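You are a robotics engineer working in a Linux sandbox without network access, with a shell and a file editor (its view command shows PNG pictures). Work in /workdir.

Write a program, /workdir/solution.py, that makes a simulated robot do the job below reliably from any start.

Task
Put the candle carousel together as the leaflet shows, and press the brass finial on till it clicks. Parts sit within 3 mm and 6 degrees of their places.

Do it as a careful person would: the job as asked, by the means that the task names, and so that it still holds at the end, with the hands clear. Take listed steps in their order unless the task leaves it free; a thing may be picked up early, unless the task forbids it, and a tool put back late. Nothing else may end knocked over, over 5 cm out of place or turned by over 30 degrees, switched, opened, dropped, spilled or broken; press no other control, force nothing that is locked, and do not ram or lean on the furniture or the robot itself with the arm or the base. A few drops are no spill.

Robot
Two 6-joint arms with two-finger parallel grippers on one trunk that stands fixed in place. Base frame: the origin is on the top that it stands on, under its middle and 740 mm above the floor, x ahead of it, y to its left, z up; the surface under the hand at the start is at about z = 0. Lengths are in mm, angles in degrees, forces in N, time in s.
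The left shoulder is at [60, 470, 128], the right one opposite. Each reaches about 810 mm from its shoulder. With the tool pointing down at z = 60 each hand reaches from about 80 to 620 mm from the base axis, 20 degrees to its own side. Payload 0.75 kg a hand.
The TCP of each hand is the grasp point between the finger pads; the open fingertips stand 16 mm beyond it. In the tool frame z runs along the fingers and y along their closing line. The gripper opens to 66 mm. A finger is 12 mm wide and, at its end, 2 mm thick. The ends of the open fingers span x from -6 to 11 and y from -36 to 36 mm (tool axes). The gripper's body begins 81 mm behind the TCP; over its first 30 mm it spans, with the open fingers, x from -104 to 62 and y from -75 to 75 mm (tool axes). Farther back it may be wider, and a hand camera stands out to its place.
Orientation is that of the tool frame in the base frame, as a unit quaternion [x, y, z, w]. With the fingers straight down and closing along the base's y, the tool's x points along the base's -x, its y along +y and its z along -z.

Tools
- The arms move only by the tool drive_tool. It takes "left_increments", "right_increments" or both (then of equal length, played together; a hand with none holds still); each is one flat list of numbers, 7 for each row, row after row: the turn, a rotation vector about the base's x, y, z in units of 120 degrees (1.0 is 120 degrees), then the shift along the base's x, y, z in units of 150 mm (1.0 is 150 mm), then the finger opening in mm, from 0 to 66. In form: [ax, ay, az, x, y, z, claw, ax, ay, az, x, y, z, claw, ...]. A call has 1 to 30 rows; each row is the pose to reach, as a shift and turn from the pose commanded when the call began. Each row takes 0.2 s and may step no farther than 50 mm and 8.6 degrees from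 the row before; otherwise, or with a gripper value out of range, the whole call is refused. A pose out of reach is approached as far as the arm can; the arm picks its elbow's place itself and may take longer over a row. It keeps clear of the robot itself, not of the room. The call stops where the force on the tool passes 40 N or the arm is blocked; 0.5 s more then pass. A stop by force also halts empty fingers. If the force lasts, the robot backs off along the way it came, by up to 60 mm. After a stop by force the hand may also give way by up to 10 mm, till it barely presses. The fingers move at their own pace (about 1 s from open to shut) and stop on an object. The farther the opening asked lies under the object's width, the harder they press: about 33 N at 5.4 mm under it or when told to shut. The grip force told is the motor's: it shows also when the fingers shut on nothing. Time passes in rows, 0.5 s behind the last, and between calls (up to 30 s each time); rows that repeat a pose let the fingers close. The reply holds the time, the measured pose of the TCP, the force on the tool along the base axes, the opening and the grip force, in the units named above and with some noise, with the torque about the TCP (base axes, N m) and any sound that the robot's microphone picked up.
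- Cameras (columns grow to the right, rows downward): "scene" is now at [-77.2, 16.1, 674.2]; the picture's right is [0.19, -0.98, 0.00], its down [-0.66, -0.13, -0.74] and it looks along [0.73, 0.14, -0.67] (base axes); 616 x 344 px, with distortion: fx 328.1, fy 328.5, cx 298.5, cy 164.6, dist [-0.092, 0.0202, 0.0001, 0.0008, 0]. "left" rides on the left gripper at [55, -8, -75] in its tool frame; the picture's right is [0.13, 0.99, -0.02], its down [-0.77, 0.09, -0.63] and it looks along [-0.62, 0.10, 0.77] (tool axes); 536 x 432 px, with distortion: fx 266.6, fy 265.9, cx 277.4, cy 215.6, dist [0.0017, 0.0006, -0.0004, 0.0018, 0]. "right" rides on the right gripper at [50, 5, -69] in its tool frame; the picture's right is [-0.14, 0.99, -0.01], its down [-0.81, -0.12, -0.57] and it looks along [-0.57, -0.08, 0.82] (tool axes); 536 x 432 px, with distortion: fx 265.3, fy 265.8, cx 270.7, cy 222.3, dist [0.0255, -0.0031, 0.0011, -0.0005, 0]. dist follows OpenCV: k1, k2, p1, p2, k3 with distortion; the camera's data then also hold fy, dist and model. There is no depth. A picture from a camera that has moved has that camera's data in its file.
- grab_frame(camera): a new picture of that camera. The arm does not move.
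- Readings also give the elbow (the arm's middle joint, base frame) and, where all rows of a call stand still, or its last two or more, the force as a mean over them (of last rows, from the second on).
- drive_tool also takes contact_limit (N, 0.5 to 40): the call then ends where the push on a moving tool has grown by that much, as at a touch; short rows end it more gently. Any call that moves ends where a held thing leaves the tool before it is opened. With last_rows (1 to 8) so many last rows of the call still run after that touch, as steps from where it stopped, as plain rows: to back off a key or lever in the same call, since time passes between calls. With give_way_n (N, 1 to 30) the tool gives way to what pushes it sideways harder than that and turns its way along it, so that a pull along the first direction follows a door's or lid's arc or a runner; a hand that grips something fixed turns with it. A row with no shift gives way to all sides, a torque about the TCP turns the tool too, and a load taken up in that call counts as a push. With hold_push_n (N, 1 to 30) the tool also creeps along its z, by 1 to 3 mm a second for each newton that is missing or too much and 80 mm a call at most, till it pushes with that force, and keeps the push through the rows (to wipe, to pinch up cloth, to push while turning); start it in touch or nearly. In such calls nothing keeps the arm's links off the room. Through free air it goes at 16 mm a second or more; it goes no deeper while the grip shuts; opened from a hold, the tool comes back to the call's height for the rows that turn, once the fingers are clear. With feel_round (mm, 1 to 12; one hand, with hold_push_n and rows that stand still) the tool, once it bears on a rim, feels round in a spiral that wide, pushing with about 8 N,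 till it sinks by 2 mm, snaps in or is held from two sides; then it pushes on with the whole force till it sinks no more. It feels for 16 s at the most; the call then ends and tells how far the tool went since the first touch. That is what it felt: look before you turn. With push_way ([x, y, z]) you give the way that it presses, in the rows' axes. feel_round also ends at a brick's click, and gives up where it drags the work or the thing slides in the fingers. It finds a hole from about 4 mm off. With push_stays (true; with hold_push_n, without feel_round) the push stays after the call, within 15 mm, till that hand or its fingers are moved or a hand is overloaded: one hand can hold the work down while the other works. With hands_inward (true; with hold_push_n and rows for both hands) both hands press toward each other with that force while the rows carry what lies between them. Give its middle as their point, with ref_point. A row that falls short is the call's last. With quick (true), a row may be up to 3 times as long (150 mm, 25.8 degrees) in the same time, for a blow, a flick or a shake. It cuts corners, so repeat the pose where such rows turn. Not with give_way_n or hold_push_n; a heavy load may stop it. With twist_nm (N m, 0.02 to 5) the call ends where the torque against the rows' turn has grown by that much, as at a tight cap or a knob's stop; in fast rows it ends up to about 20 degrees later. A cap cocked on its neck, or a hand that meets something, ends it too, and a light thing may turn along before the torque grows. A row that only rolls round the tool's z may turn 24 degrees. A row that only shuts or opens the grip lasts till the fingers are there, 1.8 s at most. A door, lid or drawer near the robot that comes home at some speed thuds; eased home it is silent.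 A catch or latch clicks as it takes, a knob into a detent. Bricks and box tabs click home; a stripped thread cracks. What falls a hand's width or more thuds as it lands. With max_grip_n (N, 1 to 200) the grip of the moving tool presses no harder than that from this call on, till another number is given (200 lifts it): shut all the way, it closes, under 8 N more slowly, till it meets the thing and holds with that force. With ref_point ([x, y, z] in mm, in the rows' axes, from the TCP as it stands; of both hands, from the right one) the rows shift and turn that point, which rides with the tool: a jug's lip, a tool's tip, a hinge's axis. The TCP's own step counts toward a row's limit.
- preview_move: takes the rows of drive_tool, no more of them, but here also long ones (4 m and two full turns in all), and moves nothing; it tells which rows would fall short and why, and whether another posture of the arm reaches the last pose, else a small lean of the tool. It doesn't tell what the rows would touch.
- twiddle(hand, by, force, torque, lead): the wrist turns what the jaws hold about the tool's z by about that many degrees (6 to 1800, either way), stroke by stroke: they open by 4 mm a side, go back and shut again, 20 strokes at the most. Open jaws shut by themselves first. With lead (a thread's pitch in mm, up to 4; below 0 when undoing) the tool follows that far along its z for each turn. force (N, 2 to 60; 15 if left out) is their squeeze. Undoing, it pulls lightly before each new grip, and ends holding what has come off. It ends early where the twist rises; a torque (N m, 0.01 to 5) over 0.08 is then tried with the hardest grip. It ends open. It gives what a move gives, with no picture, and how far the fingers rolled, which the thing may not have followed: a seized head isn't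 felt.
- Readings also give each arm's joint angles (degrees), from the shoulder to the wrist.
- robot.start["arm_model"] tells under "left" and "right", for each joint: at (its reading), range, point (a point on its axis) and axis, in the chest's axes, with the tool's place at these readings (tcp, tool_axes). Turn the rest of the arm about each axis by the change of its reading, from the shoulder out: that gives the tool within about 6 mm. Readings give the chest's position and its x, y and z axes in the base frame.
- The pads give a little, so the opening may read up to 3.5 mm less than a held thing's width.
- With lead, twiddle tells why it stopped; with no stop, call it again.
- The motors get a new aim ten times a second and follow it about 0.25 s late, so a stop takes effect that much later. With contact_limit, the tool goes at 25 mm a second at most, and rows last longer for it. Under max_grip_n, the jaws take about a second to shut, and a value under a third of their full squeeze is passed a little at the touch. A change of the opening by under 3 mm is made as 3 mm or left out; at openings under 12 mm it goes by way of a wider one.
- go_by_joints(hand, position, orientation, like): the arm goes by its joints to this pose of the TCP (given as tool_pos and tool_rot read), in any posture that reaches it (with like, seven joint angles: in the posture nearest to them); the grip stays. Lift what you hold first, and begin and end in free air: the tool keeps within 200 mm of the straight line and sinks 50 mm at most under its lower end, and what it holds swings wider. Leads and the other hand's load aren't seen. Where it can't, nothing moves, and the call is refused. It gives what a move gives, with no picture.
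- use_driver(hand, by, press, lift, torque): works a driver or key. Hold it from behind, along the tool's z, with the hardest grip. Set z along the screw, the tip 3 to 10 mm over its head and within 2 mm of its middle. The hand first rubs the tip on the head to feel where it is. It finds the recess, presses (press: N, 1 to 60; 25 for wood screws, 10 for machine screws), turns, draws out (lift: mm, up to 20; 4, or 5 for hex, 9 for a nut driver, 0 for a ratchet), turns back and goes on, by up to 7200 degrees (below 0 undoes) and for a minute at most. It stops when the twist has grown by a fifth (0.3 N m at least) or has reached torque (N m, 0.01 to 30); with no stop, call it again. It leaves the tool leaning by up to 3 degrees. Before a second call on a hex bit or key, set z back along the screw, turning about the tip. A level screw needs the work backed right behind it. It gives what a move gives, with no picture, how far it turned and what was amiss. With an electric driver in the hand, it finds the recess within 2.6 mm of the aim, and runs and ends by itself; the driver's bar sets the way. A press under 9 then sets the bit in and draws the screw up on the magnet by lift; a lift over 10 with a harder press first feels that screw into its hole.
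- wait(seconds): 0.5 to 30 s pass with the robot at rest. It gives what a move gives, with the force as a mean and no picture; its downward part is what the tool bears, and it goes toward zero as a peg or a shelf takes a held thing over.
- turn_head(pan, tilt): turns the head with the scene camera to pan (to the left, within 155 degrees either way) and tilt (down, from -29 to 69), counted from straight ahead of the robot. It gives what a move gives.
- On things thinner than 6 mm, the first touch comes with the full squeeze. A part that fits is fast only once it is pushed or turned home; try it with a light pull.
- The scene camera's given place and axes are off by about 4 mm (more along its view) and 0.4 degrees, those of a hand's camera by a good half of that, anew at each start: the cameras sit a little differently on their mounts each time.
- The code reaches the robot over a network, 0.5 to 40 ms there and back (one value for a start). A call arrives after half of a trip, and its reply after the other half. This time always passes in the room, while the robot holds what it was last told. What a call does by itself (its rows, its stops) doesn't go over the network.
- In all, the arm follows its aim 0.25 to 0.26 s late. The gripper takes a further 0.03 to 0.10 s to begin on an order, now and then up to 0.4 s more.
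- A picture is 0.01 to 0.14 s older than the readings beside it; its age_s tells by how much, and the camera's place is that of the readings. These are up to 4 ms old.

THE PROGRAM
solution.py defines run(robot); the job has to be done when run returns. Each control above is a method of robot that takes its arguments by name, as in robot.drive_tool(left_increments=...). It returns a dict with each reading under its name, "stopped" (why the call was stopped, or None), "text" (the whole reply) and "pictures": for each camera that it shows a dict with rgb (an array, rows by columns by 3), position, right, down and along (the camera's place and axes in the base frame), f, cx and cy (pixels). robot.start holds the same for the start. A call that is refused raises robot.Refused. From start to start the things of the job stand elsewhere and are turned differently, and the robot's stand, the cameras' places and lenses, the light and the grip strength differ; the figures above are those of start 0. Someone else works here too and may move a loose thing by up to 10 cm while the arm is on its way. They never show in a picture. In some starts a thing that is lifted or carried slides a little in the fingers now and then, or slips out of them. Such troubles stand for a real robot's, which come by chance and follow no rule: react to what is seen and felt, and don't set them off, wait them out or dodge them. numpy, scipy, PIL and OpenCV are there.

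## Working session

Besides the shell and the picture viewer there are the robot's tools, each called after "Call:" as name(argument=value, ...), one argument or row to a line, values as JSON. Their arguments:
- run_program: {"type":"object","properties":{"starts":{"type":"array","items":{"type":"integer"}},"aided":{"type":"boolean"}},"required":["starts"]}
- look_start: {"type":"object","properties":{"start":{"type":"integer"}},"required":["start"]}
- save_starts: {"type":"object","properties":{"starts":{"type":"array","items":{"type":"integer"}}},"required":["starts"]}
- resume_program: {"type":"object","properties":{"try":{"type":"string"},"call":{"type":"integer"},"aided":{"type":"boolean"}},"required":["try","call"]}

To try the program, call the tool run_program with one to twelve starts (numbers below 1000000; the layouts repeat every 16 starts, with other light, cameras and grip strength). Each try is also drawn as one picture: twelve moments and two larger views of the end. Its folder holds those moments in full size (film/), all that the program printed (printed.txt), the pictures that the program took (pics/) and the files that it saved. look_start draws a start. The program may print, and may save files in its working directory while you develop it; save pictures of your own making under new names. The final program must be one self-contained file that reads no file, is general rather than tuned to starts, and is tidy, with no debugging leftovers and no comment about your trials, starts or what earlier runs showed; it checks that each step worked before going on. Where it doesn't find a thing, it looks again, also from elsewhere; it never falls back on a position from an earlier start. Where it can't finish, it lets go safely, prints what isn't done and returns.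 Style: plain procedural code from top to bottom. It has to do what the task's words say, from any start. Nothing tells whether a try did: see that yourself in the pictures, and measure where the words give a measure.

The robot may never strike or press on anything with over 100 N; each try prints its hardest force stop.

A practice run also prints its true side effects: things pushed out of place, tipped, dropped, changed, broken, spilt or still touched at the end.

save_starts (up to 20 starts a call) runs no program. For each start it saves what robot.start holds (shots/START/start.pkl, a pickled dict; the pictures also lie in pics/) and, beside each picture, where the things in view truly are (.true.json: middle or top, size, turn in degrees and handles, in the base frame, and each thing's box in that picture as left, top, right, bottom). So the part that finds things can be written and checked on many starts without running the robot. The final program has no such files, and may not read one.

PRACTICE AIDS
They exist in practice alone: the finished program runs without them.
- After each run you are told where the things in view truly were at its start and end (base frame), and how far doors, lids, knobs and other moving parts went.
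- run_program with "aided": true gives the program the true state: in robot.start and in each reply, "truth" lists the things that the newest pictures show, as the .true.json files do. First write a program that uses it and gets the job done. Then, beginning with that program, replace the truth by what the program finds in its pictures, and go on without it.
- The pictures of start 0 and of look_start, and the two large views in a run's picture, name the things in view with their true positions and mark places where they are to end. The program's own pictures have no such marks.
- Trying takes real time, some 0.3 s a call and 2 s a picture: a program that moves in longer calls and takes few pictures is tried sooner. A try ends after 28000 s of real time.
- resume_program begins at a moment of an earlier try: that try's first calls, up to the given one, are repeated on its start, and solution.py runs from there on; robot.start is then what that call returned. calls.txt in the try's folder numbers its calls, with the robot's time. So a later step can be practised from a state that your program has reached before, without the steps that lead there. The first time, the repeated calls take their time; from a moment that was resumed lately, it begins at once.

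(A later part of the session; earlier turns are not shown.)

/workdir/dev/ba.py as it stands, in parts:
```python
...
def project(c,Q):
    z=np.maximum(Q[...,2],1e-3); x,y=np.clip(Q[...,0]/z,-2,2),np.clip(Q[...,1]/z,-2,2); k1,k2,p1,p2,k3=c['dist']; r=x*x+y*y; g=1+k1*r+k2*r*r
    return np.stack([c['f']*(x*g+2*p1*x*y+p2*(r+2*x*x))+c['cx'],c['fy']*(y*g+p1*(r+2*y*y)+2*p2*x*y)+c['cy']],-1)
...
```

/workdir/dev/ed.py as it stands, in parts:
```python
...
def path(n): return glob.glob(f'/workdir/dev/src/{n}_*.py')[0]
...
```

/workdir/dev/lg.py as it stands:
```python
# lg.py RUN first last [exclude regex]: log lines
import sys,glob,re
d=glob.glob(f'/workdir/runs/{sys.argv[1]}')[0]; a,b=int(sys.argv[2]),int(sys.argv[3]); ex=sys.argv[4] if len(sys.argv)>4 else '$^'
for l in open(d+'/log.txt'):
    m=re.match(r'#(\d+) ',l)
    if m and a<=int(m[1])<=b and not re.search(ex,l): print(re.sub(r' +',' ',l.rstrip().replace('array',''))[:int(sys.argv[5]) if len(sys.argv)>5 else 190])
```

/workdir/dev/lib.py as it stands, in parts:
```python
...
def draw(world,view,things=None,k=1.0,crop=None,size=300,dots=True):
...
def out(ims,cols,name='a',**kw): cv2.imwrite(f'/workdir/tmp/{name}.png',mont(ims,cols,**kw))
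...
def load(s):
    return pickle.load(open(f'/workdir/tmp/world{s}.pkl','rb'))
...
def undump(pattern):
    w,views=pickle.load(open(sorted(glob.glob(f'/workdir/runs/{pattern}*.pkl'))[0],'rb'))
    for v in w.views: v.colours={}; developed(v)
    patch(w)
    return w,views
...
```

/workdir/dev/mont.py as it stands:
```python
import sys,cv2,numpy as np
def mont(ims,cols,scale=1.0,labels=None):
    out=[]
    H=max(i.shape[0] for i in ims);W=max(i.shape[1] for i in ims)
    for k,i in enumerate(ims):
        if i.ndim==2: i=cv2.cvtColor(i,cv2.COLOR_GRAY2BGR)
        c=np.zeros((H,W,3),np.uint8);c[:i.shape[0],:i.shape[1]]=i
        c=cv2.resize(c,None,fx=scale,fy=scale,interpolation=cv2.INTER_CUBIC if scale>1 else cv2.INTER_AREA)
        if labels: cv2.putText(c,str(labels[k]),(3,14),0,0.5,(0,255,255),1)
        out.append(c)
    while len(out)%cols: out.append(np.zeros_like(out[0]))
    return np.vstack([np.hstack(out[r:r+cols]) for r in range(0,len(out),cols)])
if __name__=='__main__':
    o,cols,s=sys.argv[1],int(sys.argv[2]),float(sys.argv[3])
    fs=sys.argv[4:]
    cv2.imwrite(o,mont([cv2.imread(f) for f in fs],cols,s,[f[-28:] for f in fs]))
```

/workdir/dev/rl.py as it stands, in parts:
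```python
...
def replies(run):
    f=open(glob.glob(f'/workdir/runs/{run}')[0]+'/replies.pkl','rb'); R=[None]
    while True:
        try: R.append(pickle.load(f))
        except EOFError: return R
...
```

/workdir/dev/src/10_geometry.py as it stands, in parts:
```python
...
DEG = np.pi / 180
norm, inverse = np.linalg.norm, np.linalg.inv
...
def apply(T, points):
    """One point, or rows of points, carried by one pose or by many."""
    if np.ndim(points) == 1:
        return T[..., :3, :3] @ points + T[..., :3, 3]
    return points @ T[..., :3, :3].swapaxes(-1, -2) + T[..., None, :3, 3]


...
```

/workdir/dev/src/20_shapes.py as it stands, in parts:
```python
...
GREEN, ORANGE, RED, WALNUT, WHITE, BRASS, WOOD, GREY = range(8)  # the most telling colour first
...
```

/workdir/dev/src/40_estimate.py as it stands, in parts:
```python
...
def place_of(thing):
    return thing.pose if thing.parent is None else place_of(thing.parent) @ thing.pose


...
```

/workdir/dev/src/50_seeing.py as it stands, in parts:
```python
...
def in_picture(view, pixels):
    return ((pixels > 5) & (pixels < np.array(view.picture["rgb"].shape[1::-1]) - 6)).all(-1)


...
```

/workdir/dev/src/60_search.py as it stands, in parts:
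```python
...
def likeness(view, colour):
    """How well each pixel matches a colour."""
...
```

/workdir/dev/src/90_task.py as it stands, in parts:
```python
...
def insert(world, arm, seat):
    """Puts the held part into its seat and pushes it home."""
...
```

```bash
cd /workdir && cat dev/src/60_search.py
```

```text
# ---------------------------------------------------------------- searching pictures for things

# For each colour: log(red / green), log(green / blue) and log(brightness), then how far each of them varies.
PALETTE = np.array([(-0.5, 0.29, 4.7, 0.22, 0.2, 0.5), (0.65, 0.6, 5.3, 0.2, 0.28, 0.4), (0.95, 0.13, 4.95, 0.35, 0.25, 0.5),
                    (0.27, 0.18, 4.45, 0.15, 0.16, 0.4), (0.04, 0.1, 5.45, 0.1, 0.12, 0.45),
                    (0.3, 0.8, 4.7, 0.16, 0.27, 0.6), (0.24, 0.4, 5.15, 0.13, 0.17, 0.5), (0, 0, 5, 0.2, 0.2, 0.6)],
                   np.float32)
# How well each thing's shape usually fits its edges in a picture.
CLARITY = {**dict.fromkeys(SHAPES, 0.72), **dict.fromkeys(FURNITURE, 0.45),
           "pillar": 0.52, "tree": 0.54, "finial": 0.57, "candle": 0.66}
BENCH = np.array([[150, -640], [820, 640]])
ASPECTS = unit([d for d in product(range(-2, 3), repeat=3) if max(map(abs, d)) == 2] + np.array([0.03, 0.02, 0.01]))


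def likeness(view, colour):
    """How well each pixel matches a colour."""
    if colour not in view.colours:
        red, green, blue = np.log(blur(np.asarray(view.picture["rgb"], np.float32), 1) + 8).transpose(2, 0, 1)
        tint = np.dstack([red - green, green - blue, np.maximum(red, green)])
        view.colours[colour] = np.exp(-0.5 * (((tint - PALETTE[colour, :3]) / PALETTE[colour, 3:]) ** 2).sum(2))
    return view.colours[colour]


def aspects(form):
    """For each side from which a shape may be seen: some edge samples and some points of its surface."""
    if form.aspects is None:
        edges, spots, skin = [], [], some(np.arange(len(form.skin)), 150)
        for eye in form.middle + ASPECTS * (250 + 2 * form.radius):
            picks, rim = outline(form, eye)
            weight = np.cumsum(norm(form.along[picks], axis=1) * (1 + rim[picks]))
            picks = picks[np.searchsorted(weight, np.linspace(0, weight[-1], 100, endpoint=False))]
            lifted = form.point[picks] + 0.15 * (form.first[picks] + form.second[picks])
            edges.append(some(picks[~hidden(form, eye, lifted)], 40))
            spots.append(some(skin[~hidden(form, eye, form.skin[skin], -0.3)], 16))
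        form.aspects = np.array(edges), np.array(spots)
    return form.aspects


def find_table_edges(world, view):
    """The table's far edge and its two ends, as frames whose x axis points off the table."""
    M, middle = inverse(place_of(view)) @ place_of(world.table), middle_of(named(world, "base")[0]) * [1, 1, 0]
    for side, span in ((0, (-520, 520)), (90, (-150, 300)), (-90, (-300, 150))):
        lines = (shift(middle) @ turn(Z, side + np.arange(-8, 8, 0.4))[:, None]
                 @ shift(np.outer(np.arange(*((380, 800) if side else (150, 450)), 3), X))).reshape(-1, 4, 4)
        score = 0
        for x in (-8, 8):
            pixels = project(view, apply(M @ lines, X * x + np.outer(np.linspace(*span, 50), Y)))
            score += (read_at(grain(view, 1.5), pixels) * doubled(np.gradient(pixels, axis=1))).sum((1, 2))
        world.table_edges.append(lines[score.argmax()])


def room_on_table(world, points):
    """How far points are from the table's edges."""
    return np.min([points[..., 0] - BENCH[0, 0]] + [-apply(inverse(edge), points)[..., 0] for edge in world.table_edges], 0)


def clear_of(view, bulk):
    """A mask of the pixels that the balls leave uncovered."""
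    mask, bulk = np.ones(view.picture["rgb"].shape[:2], np.float32), bulk[bulk[:, 2] > bulk[:, 3] + 8]
    for pixel, radius in zip(project(view, bulk[:, :3]).round(), view.picture["f"] * bulk[:, 3] / bulk[:, 2]):
        cv2.circle(mask, (int(pixel[0]), int(pixel[1])), int(radius + 0.7), 0, -1)
    return mask


def unexplained(world, view, but=()):
    """What is left of a view without the robot, the known parts and the known edges."""
    back = inverse(place_of(view))
    free = clear_of(view, np.vstack([view.robot] + [carried(back @ place_of(part), np.insert(part.shape.skin, 3, 1.7, 1))
                                                    for part in world.parts if part.known and part not in but]))
    novel = cv2.erode(free, np.ones((3, 3)))
    for body in world.bodies:
        if body.known and body.name in FURNITURE:
            pixels, tangents, _ = imaged(view, body.shape, back @ place_of(body), showing(world, view, body, 2000))
            ends = (pixels[:, None] + unit(tangents)[:, None] * [[-2], [2]]) * 16
            cv2.polylines(novel, list(ends.round().astype(np.int32)), False, 0.2, 3, cv2.LINE_8, 4)
    for edge in world.table_edges:
        band = apply(back @ place_of(world.table) @ edge @ shift(np.outer(range(-700, 700, 50), Y)),
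                     np.array([(-14, 0, 0), (14, 0, 0), (14, 50, 0), (-14, 50, 0)]))
        for piece in band[band[..., 2].min(1) > 40]:
            cv2.fillConvexPoly(novel, project(view, piece).round().astype(np.int32), 0)
    return Record(view=view, back=back, open=clear_of(view, view.robot), free=free, grain={0: grain(view, 0) * novel[..., None]})


def resemblance(form, poses, leftovers, sigma):
    """How much the views look as if the shape stood at each of the poses."""
    edges, spots = aspects(form)
    total, weights = np.zeros(len(poses)), np.zeros(len(poses))
    for left in leftovers:
        M = left.back @ poses
        middles = apply(M, form.middle)
        seen = np.nonzero(in_picture(left.view, project(left.view, middles)))[0]
        if len(seen):
            M, middles = M[seen], middles[seen]
            side = (np.einsum("ni,nij->nj", middles, M[:, :3, :3]) @ ASPECTS.T).argmin(1)
            pixels, onward, inside = (project(left.view, apply(M, points).astype(np.float32)) for points in (
                form.point[edges][side], (form.point + form.along)[edges][side], form.skin[spots][side]))
            edged = (read_at(grain(left, sigma), pixels) * doubled(onward - pixels)).sum(2)
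            edged = np.tanh(2 * edged).reshape(len(seen), 8, -1).mean(2)
            painted = sum(read_at(likeness(left.view, colour), inside) * (form.paint[spots][side] == colour)
                          for colour in set(form.paint))
            painted = (painted * read_at(left.free, inside)).mean(1)
            weight = np.minimum(1, form.radius * 12 / norm(middles, axis=1))
            total[seen] += weight * (edged.mean(1) - 0.3 * edged.std(1) + 0.1) * (painted + 0.05)
            weights[seen] += weight * read_at(left.open, inside).mean(1) ** 2
    return total / (weights + 0.5)


def hollowness(form, poses, leftovers):
    """How much darker the views are inside the shape's upper holes than round them, for each of the poses."""
    rims, total = (form.kind == HOLE) & (form.first[:, 2] > 0), 0
    for left in leftovers:
        inner, outer = (project(left.view, apply(left.back @ poses, form.point[rims] + form.outward[rims] * mm)) for mm in (-2, 2))
        inside, around = (read_at(left.view.light, pixels)[..., 0] + 0.004 for pixels in (inner, outer))
        total += (np.tanh(3 * (around - inside) / (around + inside)) * read_at(left.open, inner)).mean(1)
    return total / len(leftovers)


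def relief(world):
    """The height of the trays and the base over the table, on a 4 mm grid."""
    heights = np.zeros(np.ptp(BENCH, axis=0)[::-1] // 4 + 1, np.float32)
    for body in world.bodies:
        if body.known and body.name in ("base", "pillar tray", "vane tray"):
            points = apply(inverse(place_of(world.table)) @ place_of(body), body.shape.skin)
            cells = (np.clip(points[:, :2], *BENCH) - BENCH[0]) // 4
            np.maximum.at(heights, tuple(cells.T[::-1].astype(int)), points[:, 2])
    return heights


def guesses(world, name, leftovers):
    """Poses worth a closer look: in the part's seats, and at rest wherever there is something of its colour."""
    form, random, table = world.shapes[name], world.random, place_of(world.table)
    turns = RESTS[name] @ shift(-form.skin[form.paint == form.paint.min()].mean(0))
    lying = random.integers(len(turns), size=(300, 300))
    spots, heights = np.dstack(np.meshgrid(*np.linspace(*BENCH, 300).T)), relief(world) * (name not in FURNITURE)
    levels = read_at(heights, (spots - BENCH[0]) / 4) - apply(turns, form.corners)[..., 2].min(1)[lying]
    total, weights = 0, 0.5
    for left in leftovers:
        pixels = project(left.view, apply(left.back @ table, np.dstack([spots, levels])).astype(np.float32))
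        busy = 0.05 + blur(norm(left.grain[0], axis=2), 4) if name not in FURNITURE else 1
        total += read_at(blur(likeness(left.view, form.paint.min()) * left.free, 2) * busy, pixels)
        weights += read_at(left.free, pixels)
    odds = (total / weights).astype(float) ** 3 + 1e-12
    odds = (odds / (blur(odds, 8) + odds.mean() / 20) ** (0 if name in FURNITURE else 0.7)).ravel()  # lone patches get their share
    odds *= spots[..., 1].ravel() * {"vane tray": 1, "pillar tray": -1}.get(name, 0) >= 0
    odds *= room_on_table(world, np.dstack([spots, levels])).ravel() > 0
    picks = random.choice(len(odds), 8000, p=odds / odds.sum())
    yaws = random.uniform(-1, 1, len(picks)) * (45 if name in FURNITURE else 180)
    leans = random.normal(size=(len(picks), 6)) * errors(0, 30) * random.random((len(picks), 1)) ** 2
    poses = (shift(np.insert(spots.reshape(-1, 2)[picks], 2, 0, 1)) @ turn(Z, yaws)
             @ twist(leans * (name not in FURNITURE)) @ turns[lying.ravel()[picks]])
    points = apply(poses, np.vstack([some(form.corners, 60), some(form.skin, 20)]))
    poses[:, 2, 3] += (read_at(heights, (points[..., :2] - BENCH[0]) / 4 - 0.5) - points[..., 2]).max(1)
    seated = [place_of(seat.carrier) @ seat.pose @ turn(Z, range(0, 360, 6))
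              for seat in seats(world, name, RACKS) + seats(world, name, HOMES)]
    return np.vstack([table @ poses, *seated])


def best_guesses(world, name, views, count):
    """The most promising poses for a kind of thing, each improved by trial and error, the best first."""
    form = world.shapes[name]
    leftovers = [unexplained(world, view) for view in views]
    poses = guesses(world, name, leftovers)
    scores, middles, kept = resemblance(form, poses, leftovers, 3), apply(poses, form.middle), []
    for _ in range(count):
        kept.append(scores.argmax())
        scores[norm(middles - middles[kept[-1]], axis=1) < form.radius / 2] *= 0.85
        scores[kept[-1]] = -1
    poses = poses[kept] @ shift(form.middle)
    free = np.array([2, 2, 0, 0, 0, 0.7] if name in FURNITURE else [0.8, 0.8, 0.4, 1.2, 1.2, 1.5])
    for sigma, step in ((3, 12), (3, 8), (3, 6), (3, 4), (1.5, 4), (1.5, 2), (1.5, 2), (1.5, 1), (0, 1), (0, 0.5)):
        moves = world.random.normal(size=(30, count, 6)) * free * errors(step, step) * np.linspace(0, 1.3, 30)[:, None, None]
        tries = shift(poses[:, :3, 3]) @ twist(moves) @ shift(-poses[:, :3, 3]) @ poses
        scores = resemblance(form, tries.reshape(-1, 4, 4) @ shift(-form.middle), leftovers, sigma).reshape(30, count)
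        poses, scores = tries[scores.argmax(0), np.arange(count)], scores.max(0)
    order = np.argsort(-scores)
    return poses[order] @ shift(-form.middle), scores[order]


def overlaps(world, thing):
    """Whether a part would sit inside something else, or lie sunk into what is under it."""
    points = apply(place_of(thing), some(thing.shape.skin, 60))
    depths = [outside(other.shape, apply(inverse(place_of(other)), points)) + (3 if other.name in FURNITURE else -3)
              for other in world.bodies if other.known and other is not thing
              and norm(middle_of(other) - middle_of(thing)) < other.shape.radius + thing.shape.radius]
    if abs(place_of(thing)[2, 2]) < 0.7:
        points = apply(inverse(place_of(world.table)), points)[None]
        depths.append(points[..., 2] + 3 - read_at(cv2.erode(relief(world), None), (points[..., :2] - BENCH[0]) / 4 - 0.5))
    return thing.name not in FURNITURE and any(np.mean(depth < 0) > 0.25 for depth in depths)


def best_views(world, thing, views):
    return sorted(views, key=lambda view: -len(showing(world, view, thing)))[:4]


def turned_over(form):
    """Most parts look much the same this way up."""
    return shift(Z * 2 * np.median(form.skin[:, 2])) @ turn(X, 180)


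def turn_over(world, part):
    """Takes a part to lie the other way up, in the same place."""
    part.pose = part.pose @ turned_over(part.shape)
    F = adjoint(turned_over(part.shape))
    world.spread[part.slot] = F @ world.spread[part.slot]
    world.spread[:, part.slot] = world.spread[:, part.slot] @ F.T


def fit_either_way(world, thing, views):
    """Only its peg tells which way up a vane is, and only its ends a lying candle; what shows of them is added up over time."""
    if thing.seat or not (thing.name == "vane" or thing.name == "candle" and place_of(thing)[2, 2] < 0.7):
        return fit(world, thing, views)
    matches, sureness = [], min(thing.sureness, 8)
    for sign in (1, -1):
        matches.append(fit(world, thing, views))
        telling = outside(thing.shape, apply(turned_over(thing.shape), matches[-1].points)) > 1.5
        sureness += sign * (matches[-1].hits[telling] - 0.3).sum()
        turn_over(world, thing)
    if thing.known: note("twin", thing.name, thing.sureness, sureness)  # DEV
    thing.sureness = abs(sureness)
    if sureness < 0:
        turn_over(world, thing)
    return matches[int(sureness < 0)]


def try_at(world, thing, pose, views):
    """Fits a thing of unknown place near a pose, in the views that show most of it."""
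    put(world, thing, world.table, inverse(place_of(world.table)) @ pose)
    loosen(world, thing, *(((12, 12, 0), (0, 0, 2)) if thing.name in FURNITURE else (3, 6)))
    thing.sureness = 0
    return NO_MATCH if overlaps(world, thing) else fit_either_way(world, thing, best_views(world, thing, views))


def lookalikes(thing, pose, rank):
    """A guessed pose, and those that it is easily mistaken for."""
    if thing.name == "base":
        return pose @ turn(Z, range(0, 90, 5 if rank < 2 else 90))
    return [pose, pose @ turned_over(thing.shape)] if pose[2, 2] < 0.7 and thing.name not in ("vane", "candle") else [pose]


def find(world, name, views, least):
    """Searches the views for the things of that name whose places aren't known; they must fit to that share of what is usual.

    If one stays missing, the places that came nearest are kept as hunches."""
    missing, form, finds = [body for body in named(world, name) if not body.known], world.shapes[name], []
    if missing:
        poses, scores = best_guesses(world, name, views, 16 + 3 * len(missing))
        for rank in np.nonzero(scores > max(0.11, scores[0] / 2))[0]:
            for pose in lookalikes(missing[0], poses[rank], rank):
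                match = try_at(world, missing[0], pose, views)
                merit = match.quality * match.count / (match.count + 10) / CLARITY[name]
                finds.append(Record(pose=pose, quality=match.quality, merit=merit + min(scores[rank], 0.3) / 2 - 0.1))
    hunches = []
    for found in sorted(finds, key=lambda found: -found.merit - 0.04 * found.pose[2, 2]):
        place = apply(found.pose, form.middle)
        if missing and found.merit > least:
            match = try_at(world, missing[0], found.pose, views)
            if match.quality > 0.9 * found.quality:
                note("find", name, middle_of(missing[0]).round(), found.pose[2, 2], match.quality, match.count, found.merit)  # DEV
                adopt(world, match)
                if not overlaps(world, missing[0]):
                    missing.pop(0).known = True
        if found.merit > least / 2 and all(norm(place - hunch) > 50 for hunch in hunches):
            hunches.append(place)
    world.hunches[name] = hunches[:2 * len(missing)]
    return not missing
```

```bash
cd /workdir && grep " find \|=== step" runs/035_start215/log.txt | tr -s ' ' | cut -c1-130 | head -40; grep -n "DEV" dev/src/80_looking.py | cut -c1-160
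```

```text
#7 find base [454. 82. 11.] 1.00 0.61 308 1.36
#7 find leaflet [175. 85. 88.] 1.00 0.82 383 1.84
#55 find pillar tray [ 495. -186. 1.] 1.00 0.51 1439 1.15
#55 find vane tray [470. 356. 1.] 1.00 0.48 1297 1.04
#55 find cross [ 571. -129. 15.] 1.00 0.86 938 1.23
#55 find candle [426. -95. 33.] 1.00 0.81 142 1.19
#55 find candle [ 455. -280. 34.] 1.00 0.81 128 1.16
#55 find candle [ 451. -164. 34.] 1.00 0.76 127 1.10
#55 find candle [ 453. -220. 44.] 0.98 0.67 153 0.95
#55 find pillar [ 384. -108. 66.] 1.00 0.61 372 1.17
#55 find pillar [ 394. -283. 66.] 1.00 0.56 392 1.09
#55 find pillar [ 387. -167. 67.] 1.00 0.53 401 1.02
#55 find pillar [ 390. -225. 66.] 1.00 0.57 406 1.00
#55 find vane [557. 266. 26.] 0.99 0.76 314 1.01
#55 find vane [539. 343. 25.] 1.00 0.70 253 0.89
#55 find vane [415. 272. 26.] 0.99 0.66 189 0.86
#64 find spindle [ 550. -241. 24.] 1.00 0.78 650 1.12
#64 find vane [380. 389. 22.] 1.00 0.73 50 0.85
#64 find vane [401. 323. 26.] 1.00 0.70 58 0.83
#64 === step 1 t 97.50 real 378 cpu 103 size 97.41 seated 0 unknown ['tree', 'toadstool', 'hub', 'vane', 'finial']
#96 find toadstool [440. 450. 36.] 0.98 0.72 50 0.85
#159 === step 2 t 342.80 real 733 cpu 234 size 97.33 seated 0 unknown ['tree', 'hub', 'vane', 'finial']
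#170 === step 3 t 360.80 real 752 cpu 238 size 97.33 seated 0 unknown ['tree', 'hub', 'vane', 'finial']
#209 === step 4 t 411.70 real 813 cpu 244 size 97.31 seated 1 unknown ['tree', 'hub', 'vane', 'finial']
#209 === step 5 t 411.70 real 813 cpu 244 size 97.31 seated 1 unknown ['tree', 'hub', 'vane', 'finial']
#230 find hub [431. 576. -3.] 0.99 0.72 52 0.85
#323 find vane [535. 404. 23.] 1.00 0.66 335 0.85
#323 === step 6 t 659.60 real 1207 cpu 401 size 97.37 seated 1 unknown ['tree', 'finial']
#407 === step 7 t 824.50 real 1421 cpu 478 size 97.40 seated 1 unknown ['tree', 'finial']
#481 find finial [311. 71. 23.] 0.98 0.68 51 0.98
#481 === step 8 t 964.80 real 1594 cpu 543 size 97.43 seated 1 unknown ['tree']
#541 === step 9 t 1075.90 real 1727 cpu 588 size 97.42 seated 1 unknown ['tree']
#605 === step 10 t 1180.30 real 1859 cpu 634 size 97.42 seated 1 unknown ['tree']
#668 === step 11 t 1292.70 real 1997 cpu 683 size 97.42 seated 1 unknown ['tree']
#731 === step 12 t 1402.30 real 2138 cpu 730 size 97.43 seated 1 unknown ['tree']
16:    before = place_of(thing)  # DEV
19:    note("track", thing.name, found, match.quality, match.count, untwist(inverse(before) @ place_of(thing)) / errors(1, 1))  # DEV
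111:    note("still", body.name, match.quality, match.count)  # DEV
153:        if norm(off[:3, 3]) < 15: note("settle", part.name, off[:3, 3], angle(off[:3, 2], Z), skew_in(seat, part))  # DEV
158:            note("settled", height_over(seat, part))  # DEV
199:    dump(world, "survey", views)  # DEV
211:    snapshot(world, "survey", views)  # DEV
214:            note("hunch", name, place)  # DEV
216:            note("closer", [norm(place_of(view)[:3, 3] - place).round() for view in world.views[-3:]])  # DEV
234:    note("spin", rotor.name, spins[scores.argmax()], scores.max(), scores[0])  # DEV
```

```bash
cd /workdir
python3 dev/lg.py 035_start215 1 55 'swing|find|twin|spin|still' 90; cat > tmp/t36.py <<'E'
import sys; sys.path.insert(0,'/workdir/dev')
from lib import *
for f in sorted(glob.glob(f'runs/{sys.argv[1]}/world_*.pkl'))[::int(sys.argv[2])]:
    w,v=pickle.load(open(f,'rb')); sd=np.sqrt(np.diag(w.spread))
    for a in w.arms[:1]: print(f[-15:-4],a.name,a.offsets,sd[a.slot]/DEG,a.parent.pose[:3,3],a.fingers.known)
E
python3 tmp/t36.py 035_start215 3
```

```text
#9 track fingers True 0.90 104 [-0. 0. 0. -0. -0. -0.]
#9 track base True 0.79 296 [ 0.16 0.25 -4.34 -0. 0. 0.12]
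#11 track base True 0.83 318 [ 2.58 0.85 -1.8 -0. -0. -0.41]
#13 track base True 0.82 334 [ 0.1 0.46 -0.58 0. -0. -0.09]
#16 track fingers True 0.89 104 [ 0. 0. -0. 0. 0. -0.]
#16 track base True 0.80 339 [-0.15 0.49 -0.64 0. 0. -0.02]
#19 track base True 0.79 332 [-0.38 0.16 -0.25 0. -0. -0.13]
#22 track base True 0.73 306 [ 0.18 -0.06 0.13 -0. -0. 0.07]
#24 track base True 0.61 302 [-0.48 -0.05 0.11 -0. -0. -0.02]
#27 track base True 0.89 108 [ 0.49 -0.3 -0.04 0. -0. 0.21]
#29 track base False 0.00 0 [-0. 0. -0. -0. -0. 0.]
#31 track base True 0.62 346 [ 0.1 0.7 -0.05 -0. -0.01 -0.21]
#33 track base True 0.50 264 [-0.02 0.25 0.11 0. -0. 0. ]
#35 track base False 0.00 0 [-0. -0. 0. 0. -0. -0.]
#37 track base False 0.00 0 [-0. -0. 0. 0. -0. -0.]
#39 track base True 0.70 342 [ 0.17 -0.13 -0.03 -0. 0. -0.01]
#41 track base True 0.79 344 [-0.22 -0.09 0.03 0. 0. 0.02]
#43 track base True 0.55 330 [ 0.05 0.08 0.07 0. -0. 0. ]
#45 track base True 0.46 115 [ 0.07 0.13 -0.11 0. -0. -0. ]
#47 track base True 0.80 316 [ 0.1 0.01 -0.13 -0. 0. -0.01]
#49 track base True 0.75 217 [ 0.14 0.14 -0.25 0. -0. 0.01]
#51 track base True 0.85 226 [-0.08 -0.03 -0.03 0. -0. 0.01]
#53 track base False 0.00 0 [-0. 0. 0. 0. -0. 0.]
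#55 track base True 0.64 212 [-0.15 0.05 0.12 0. 0. -0. ]
0055_survey left [ 0.48 -0.02 -0.06 -1.36 -0.4   3.76] [0.28 0.2  0.16 0.08 0.15 0.17] [-1.6  -0.52  0.9 ] True
0261_survey left [ 0.31  0.18 -0.1  -1.34 -0.46  3.68] [0.09 0.08 0.05 0.03 0.04 0.13] [-0.31  1.09  0.85] True
0506_survey left [ 0.24  0.18 -0.1  -1.35 -0.45  3.69] [0.07 0.05 0.03 0.02 0.03 0.12] [0.8  1.83 0.48] True
0697_survey left [ 0.26  0.16 -0.1  -1.35 -0.44  3.68] [0.07 0.04 0.02 0.01 0.02 0.12] [0.57 1.58 0.42] True
```

```bash
cd /workdir && cat > tmp/t37.py <<'E'
import sys; sys.path.insert(0,'/workdir/dev')
from lib import *
w,views=undump('035_start215/world_0055')
P=np.array([320,450,36.])
ims=[]
for v in views:
    Q=apply(inverse(place_of(v)),P)
    if Q[2]>0 and in_picture(v,project(v,Q)):
        im=draw(w,v,crop=(P,60),size=200,dots=False); cv2.circle(im,(100,100),2,(0,0,255),-1); ims.append(im)
        u=project(v,Q).round().astype(int); c=v.picture['rgb'][u[1]-1:u[1]+2,u[0]-1:u[0]+2].mean((0,1)); r,g,b=np.log(c+8)
        print(v.arm and v.arm.name,norm(Q).round(),c.round(),np.array([r-g,g-b,max(r,g)]),likeness(v,GREEN)[u[1],u[0]].round(2))
out(ims,6)
E
python3 tmp/t37.py
```

```text
None 866.0 [ 63. 109.  75.] [-0.5   0.34  4.76] 0.97
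right 969.0 [45. 75. 50.] [-0.46  0.36  4.42] 0.83
left 342.0 [113.  79.  52.] [0.33 0.37 4.79] 0.0
right 747.0 [ 62. 103.  65.] [-0.46  0.42  4.71] 0.8
left 259.0 [166. 154. 149.] [0.07 0.03 5.16] 0.01
right 985.0 [58. 97. 63.] [-0.46  0.39  4.65] 0.9
```

View /workdir/tmp/a.png

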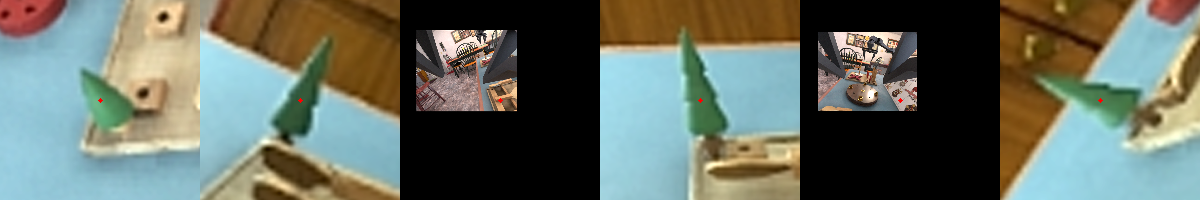

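```bash
cd /workdir; python3 - <<'E'
import pickle,glob,numpy as np
rows=[]
for d in sorted(glob.glob('runs/02[2346]_*')+glob.glob('runs/03[0135]_*')):
    try: f=open(d+'/replies.pkl','rb'); R=[pickle.load(f) for _ in range(8)]
    except Exception as e: continue
    for n,k,r in R:
        if n=='grab_frame':
            p=r['pictures'][k['camera']]; k1,k2=p['dist'][:2]; rows.append((round(1+5.2*k1+27.04*k2,2),d[5:],k['camera'],p['dist'],p['f'],p.get('model')))
rows.sort()
for r in rows[:12]+rows[-2:]: print(*r)
print(len(rows),{r[5] for r in rows},max(abs(r[3][4]) for r in rows))
for r in rows:
    if r[1][-3:] in('180','183'): print(*r)
E
```

```text
0.35 035_start180 right [ 0.0104 -0.0261  0.0007  0.0001  0.    ] 324.9 radial
0.35 035_start215 left [ 0.0043 -0.0249  0.0007  0.0022  0.    ] 327.4 radial
0.5 031_start165 right [ 0.0437 -0.0268 -0.0005 -0.0009  0.    ] 304.0 radial
0.5 033_start169 left [ 0.0558 -0.0292  0.     -0.0013  0.    ] 298.8 radial
0.53 026_start144 left [ 0.0437 -0.0258  0.0001  0.0004  0.    ] 304.4 radial
0.56 026_start156 right [-0.0098 -0.0145 -0.0011 -0.0003  0.    ] 284.9 radial
0.57 022_start112 left [-0.0059 -0.0147  0.0022  0.0012  0.    ] 328.3 radial
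0.58 031_start188 left [ 0.0124 -0.0181 -0.     -0.0002  0.    ] 332.2 radial
0.59 026_start154 left [ 0.0121 -0.0175 -0.0015  0.001   0.    ] 277.8 radial
0.62 035_start180 left [ 0.0563 -0.0247  0.0021  0.0018  0.    ] 313.1 radial
0.63 024_start130 left [ 0.0424 -0.022  -0.0001 -0.0008  0.    ] 284.7 radial
0.63 031_start163 right [-0.0171 -0.0104 -0.0013 -0.0019  0.    ] 341.2 radial
1.72 030_start160 scene [-0.0882  0.0435 -0.0014 -0.0011  0.    ] 266.9 radial
1.97 031_start171 right [-0.0114  0.0379 -0.0003  0.0005  0.    ] 311.6 radial
192 {'radial'} 0.0
0.35 035_start180 right [ 0.0104 -0.0261  0.0007  0.0001  0.    ] 324.9 radial
0.62 035_start180 left [ 0.0563 -0.0247  0.0021  0.0018  0.    ] 313.1 radial
0.76 035_start183 right [ 0.0112 -0.0111 -0.0002  0.0006  0.    ] 321.6 radial
0.86 035_start183 left [ 0.0312 -0.0113  0.0009 -0.0001  0.    ] 330.2 radial
1.05 035_start180 scene [-0.083   0.0179 -0.0001 -0.0008  0.    ] 326.5 radial
1.24 035_start183 scene [-0.1375  0.0352  0.0005  0.0017  0.    ] 256.7 radial
```

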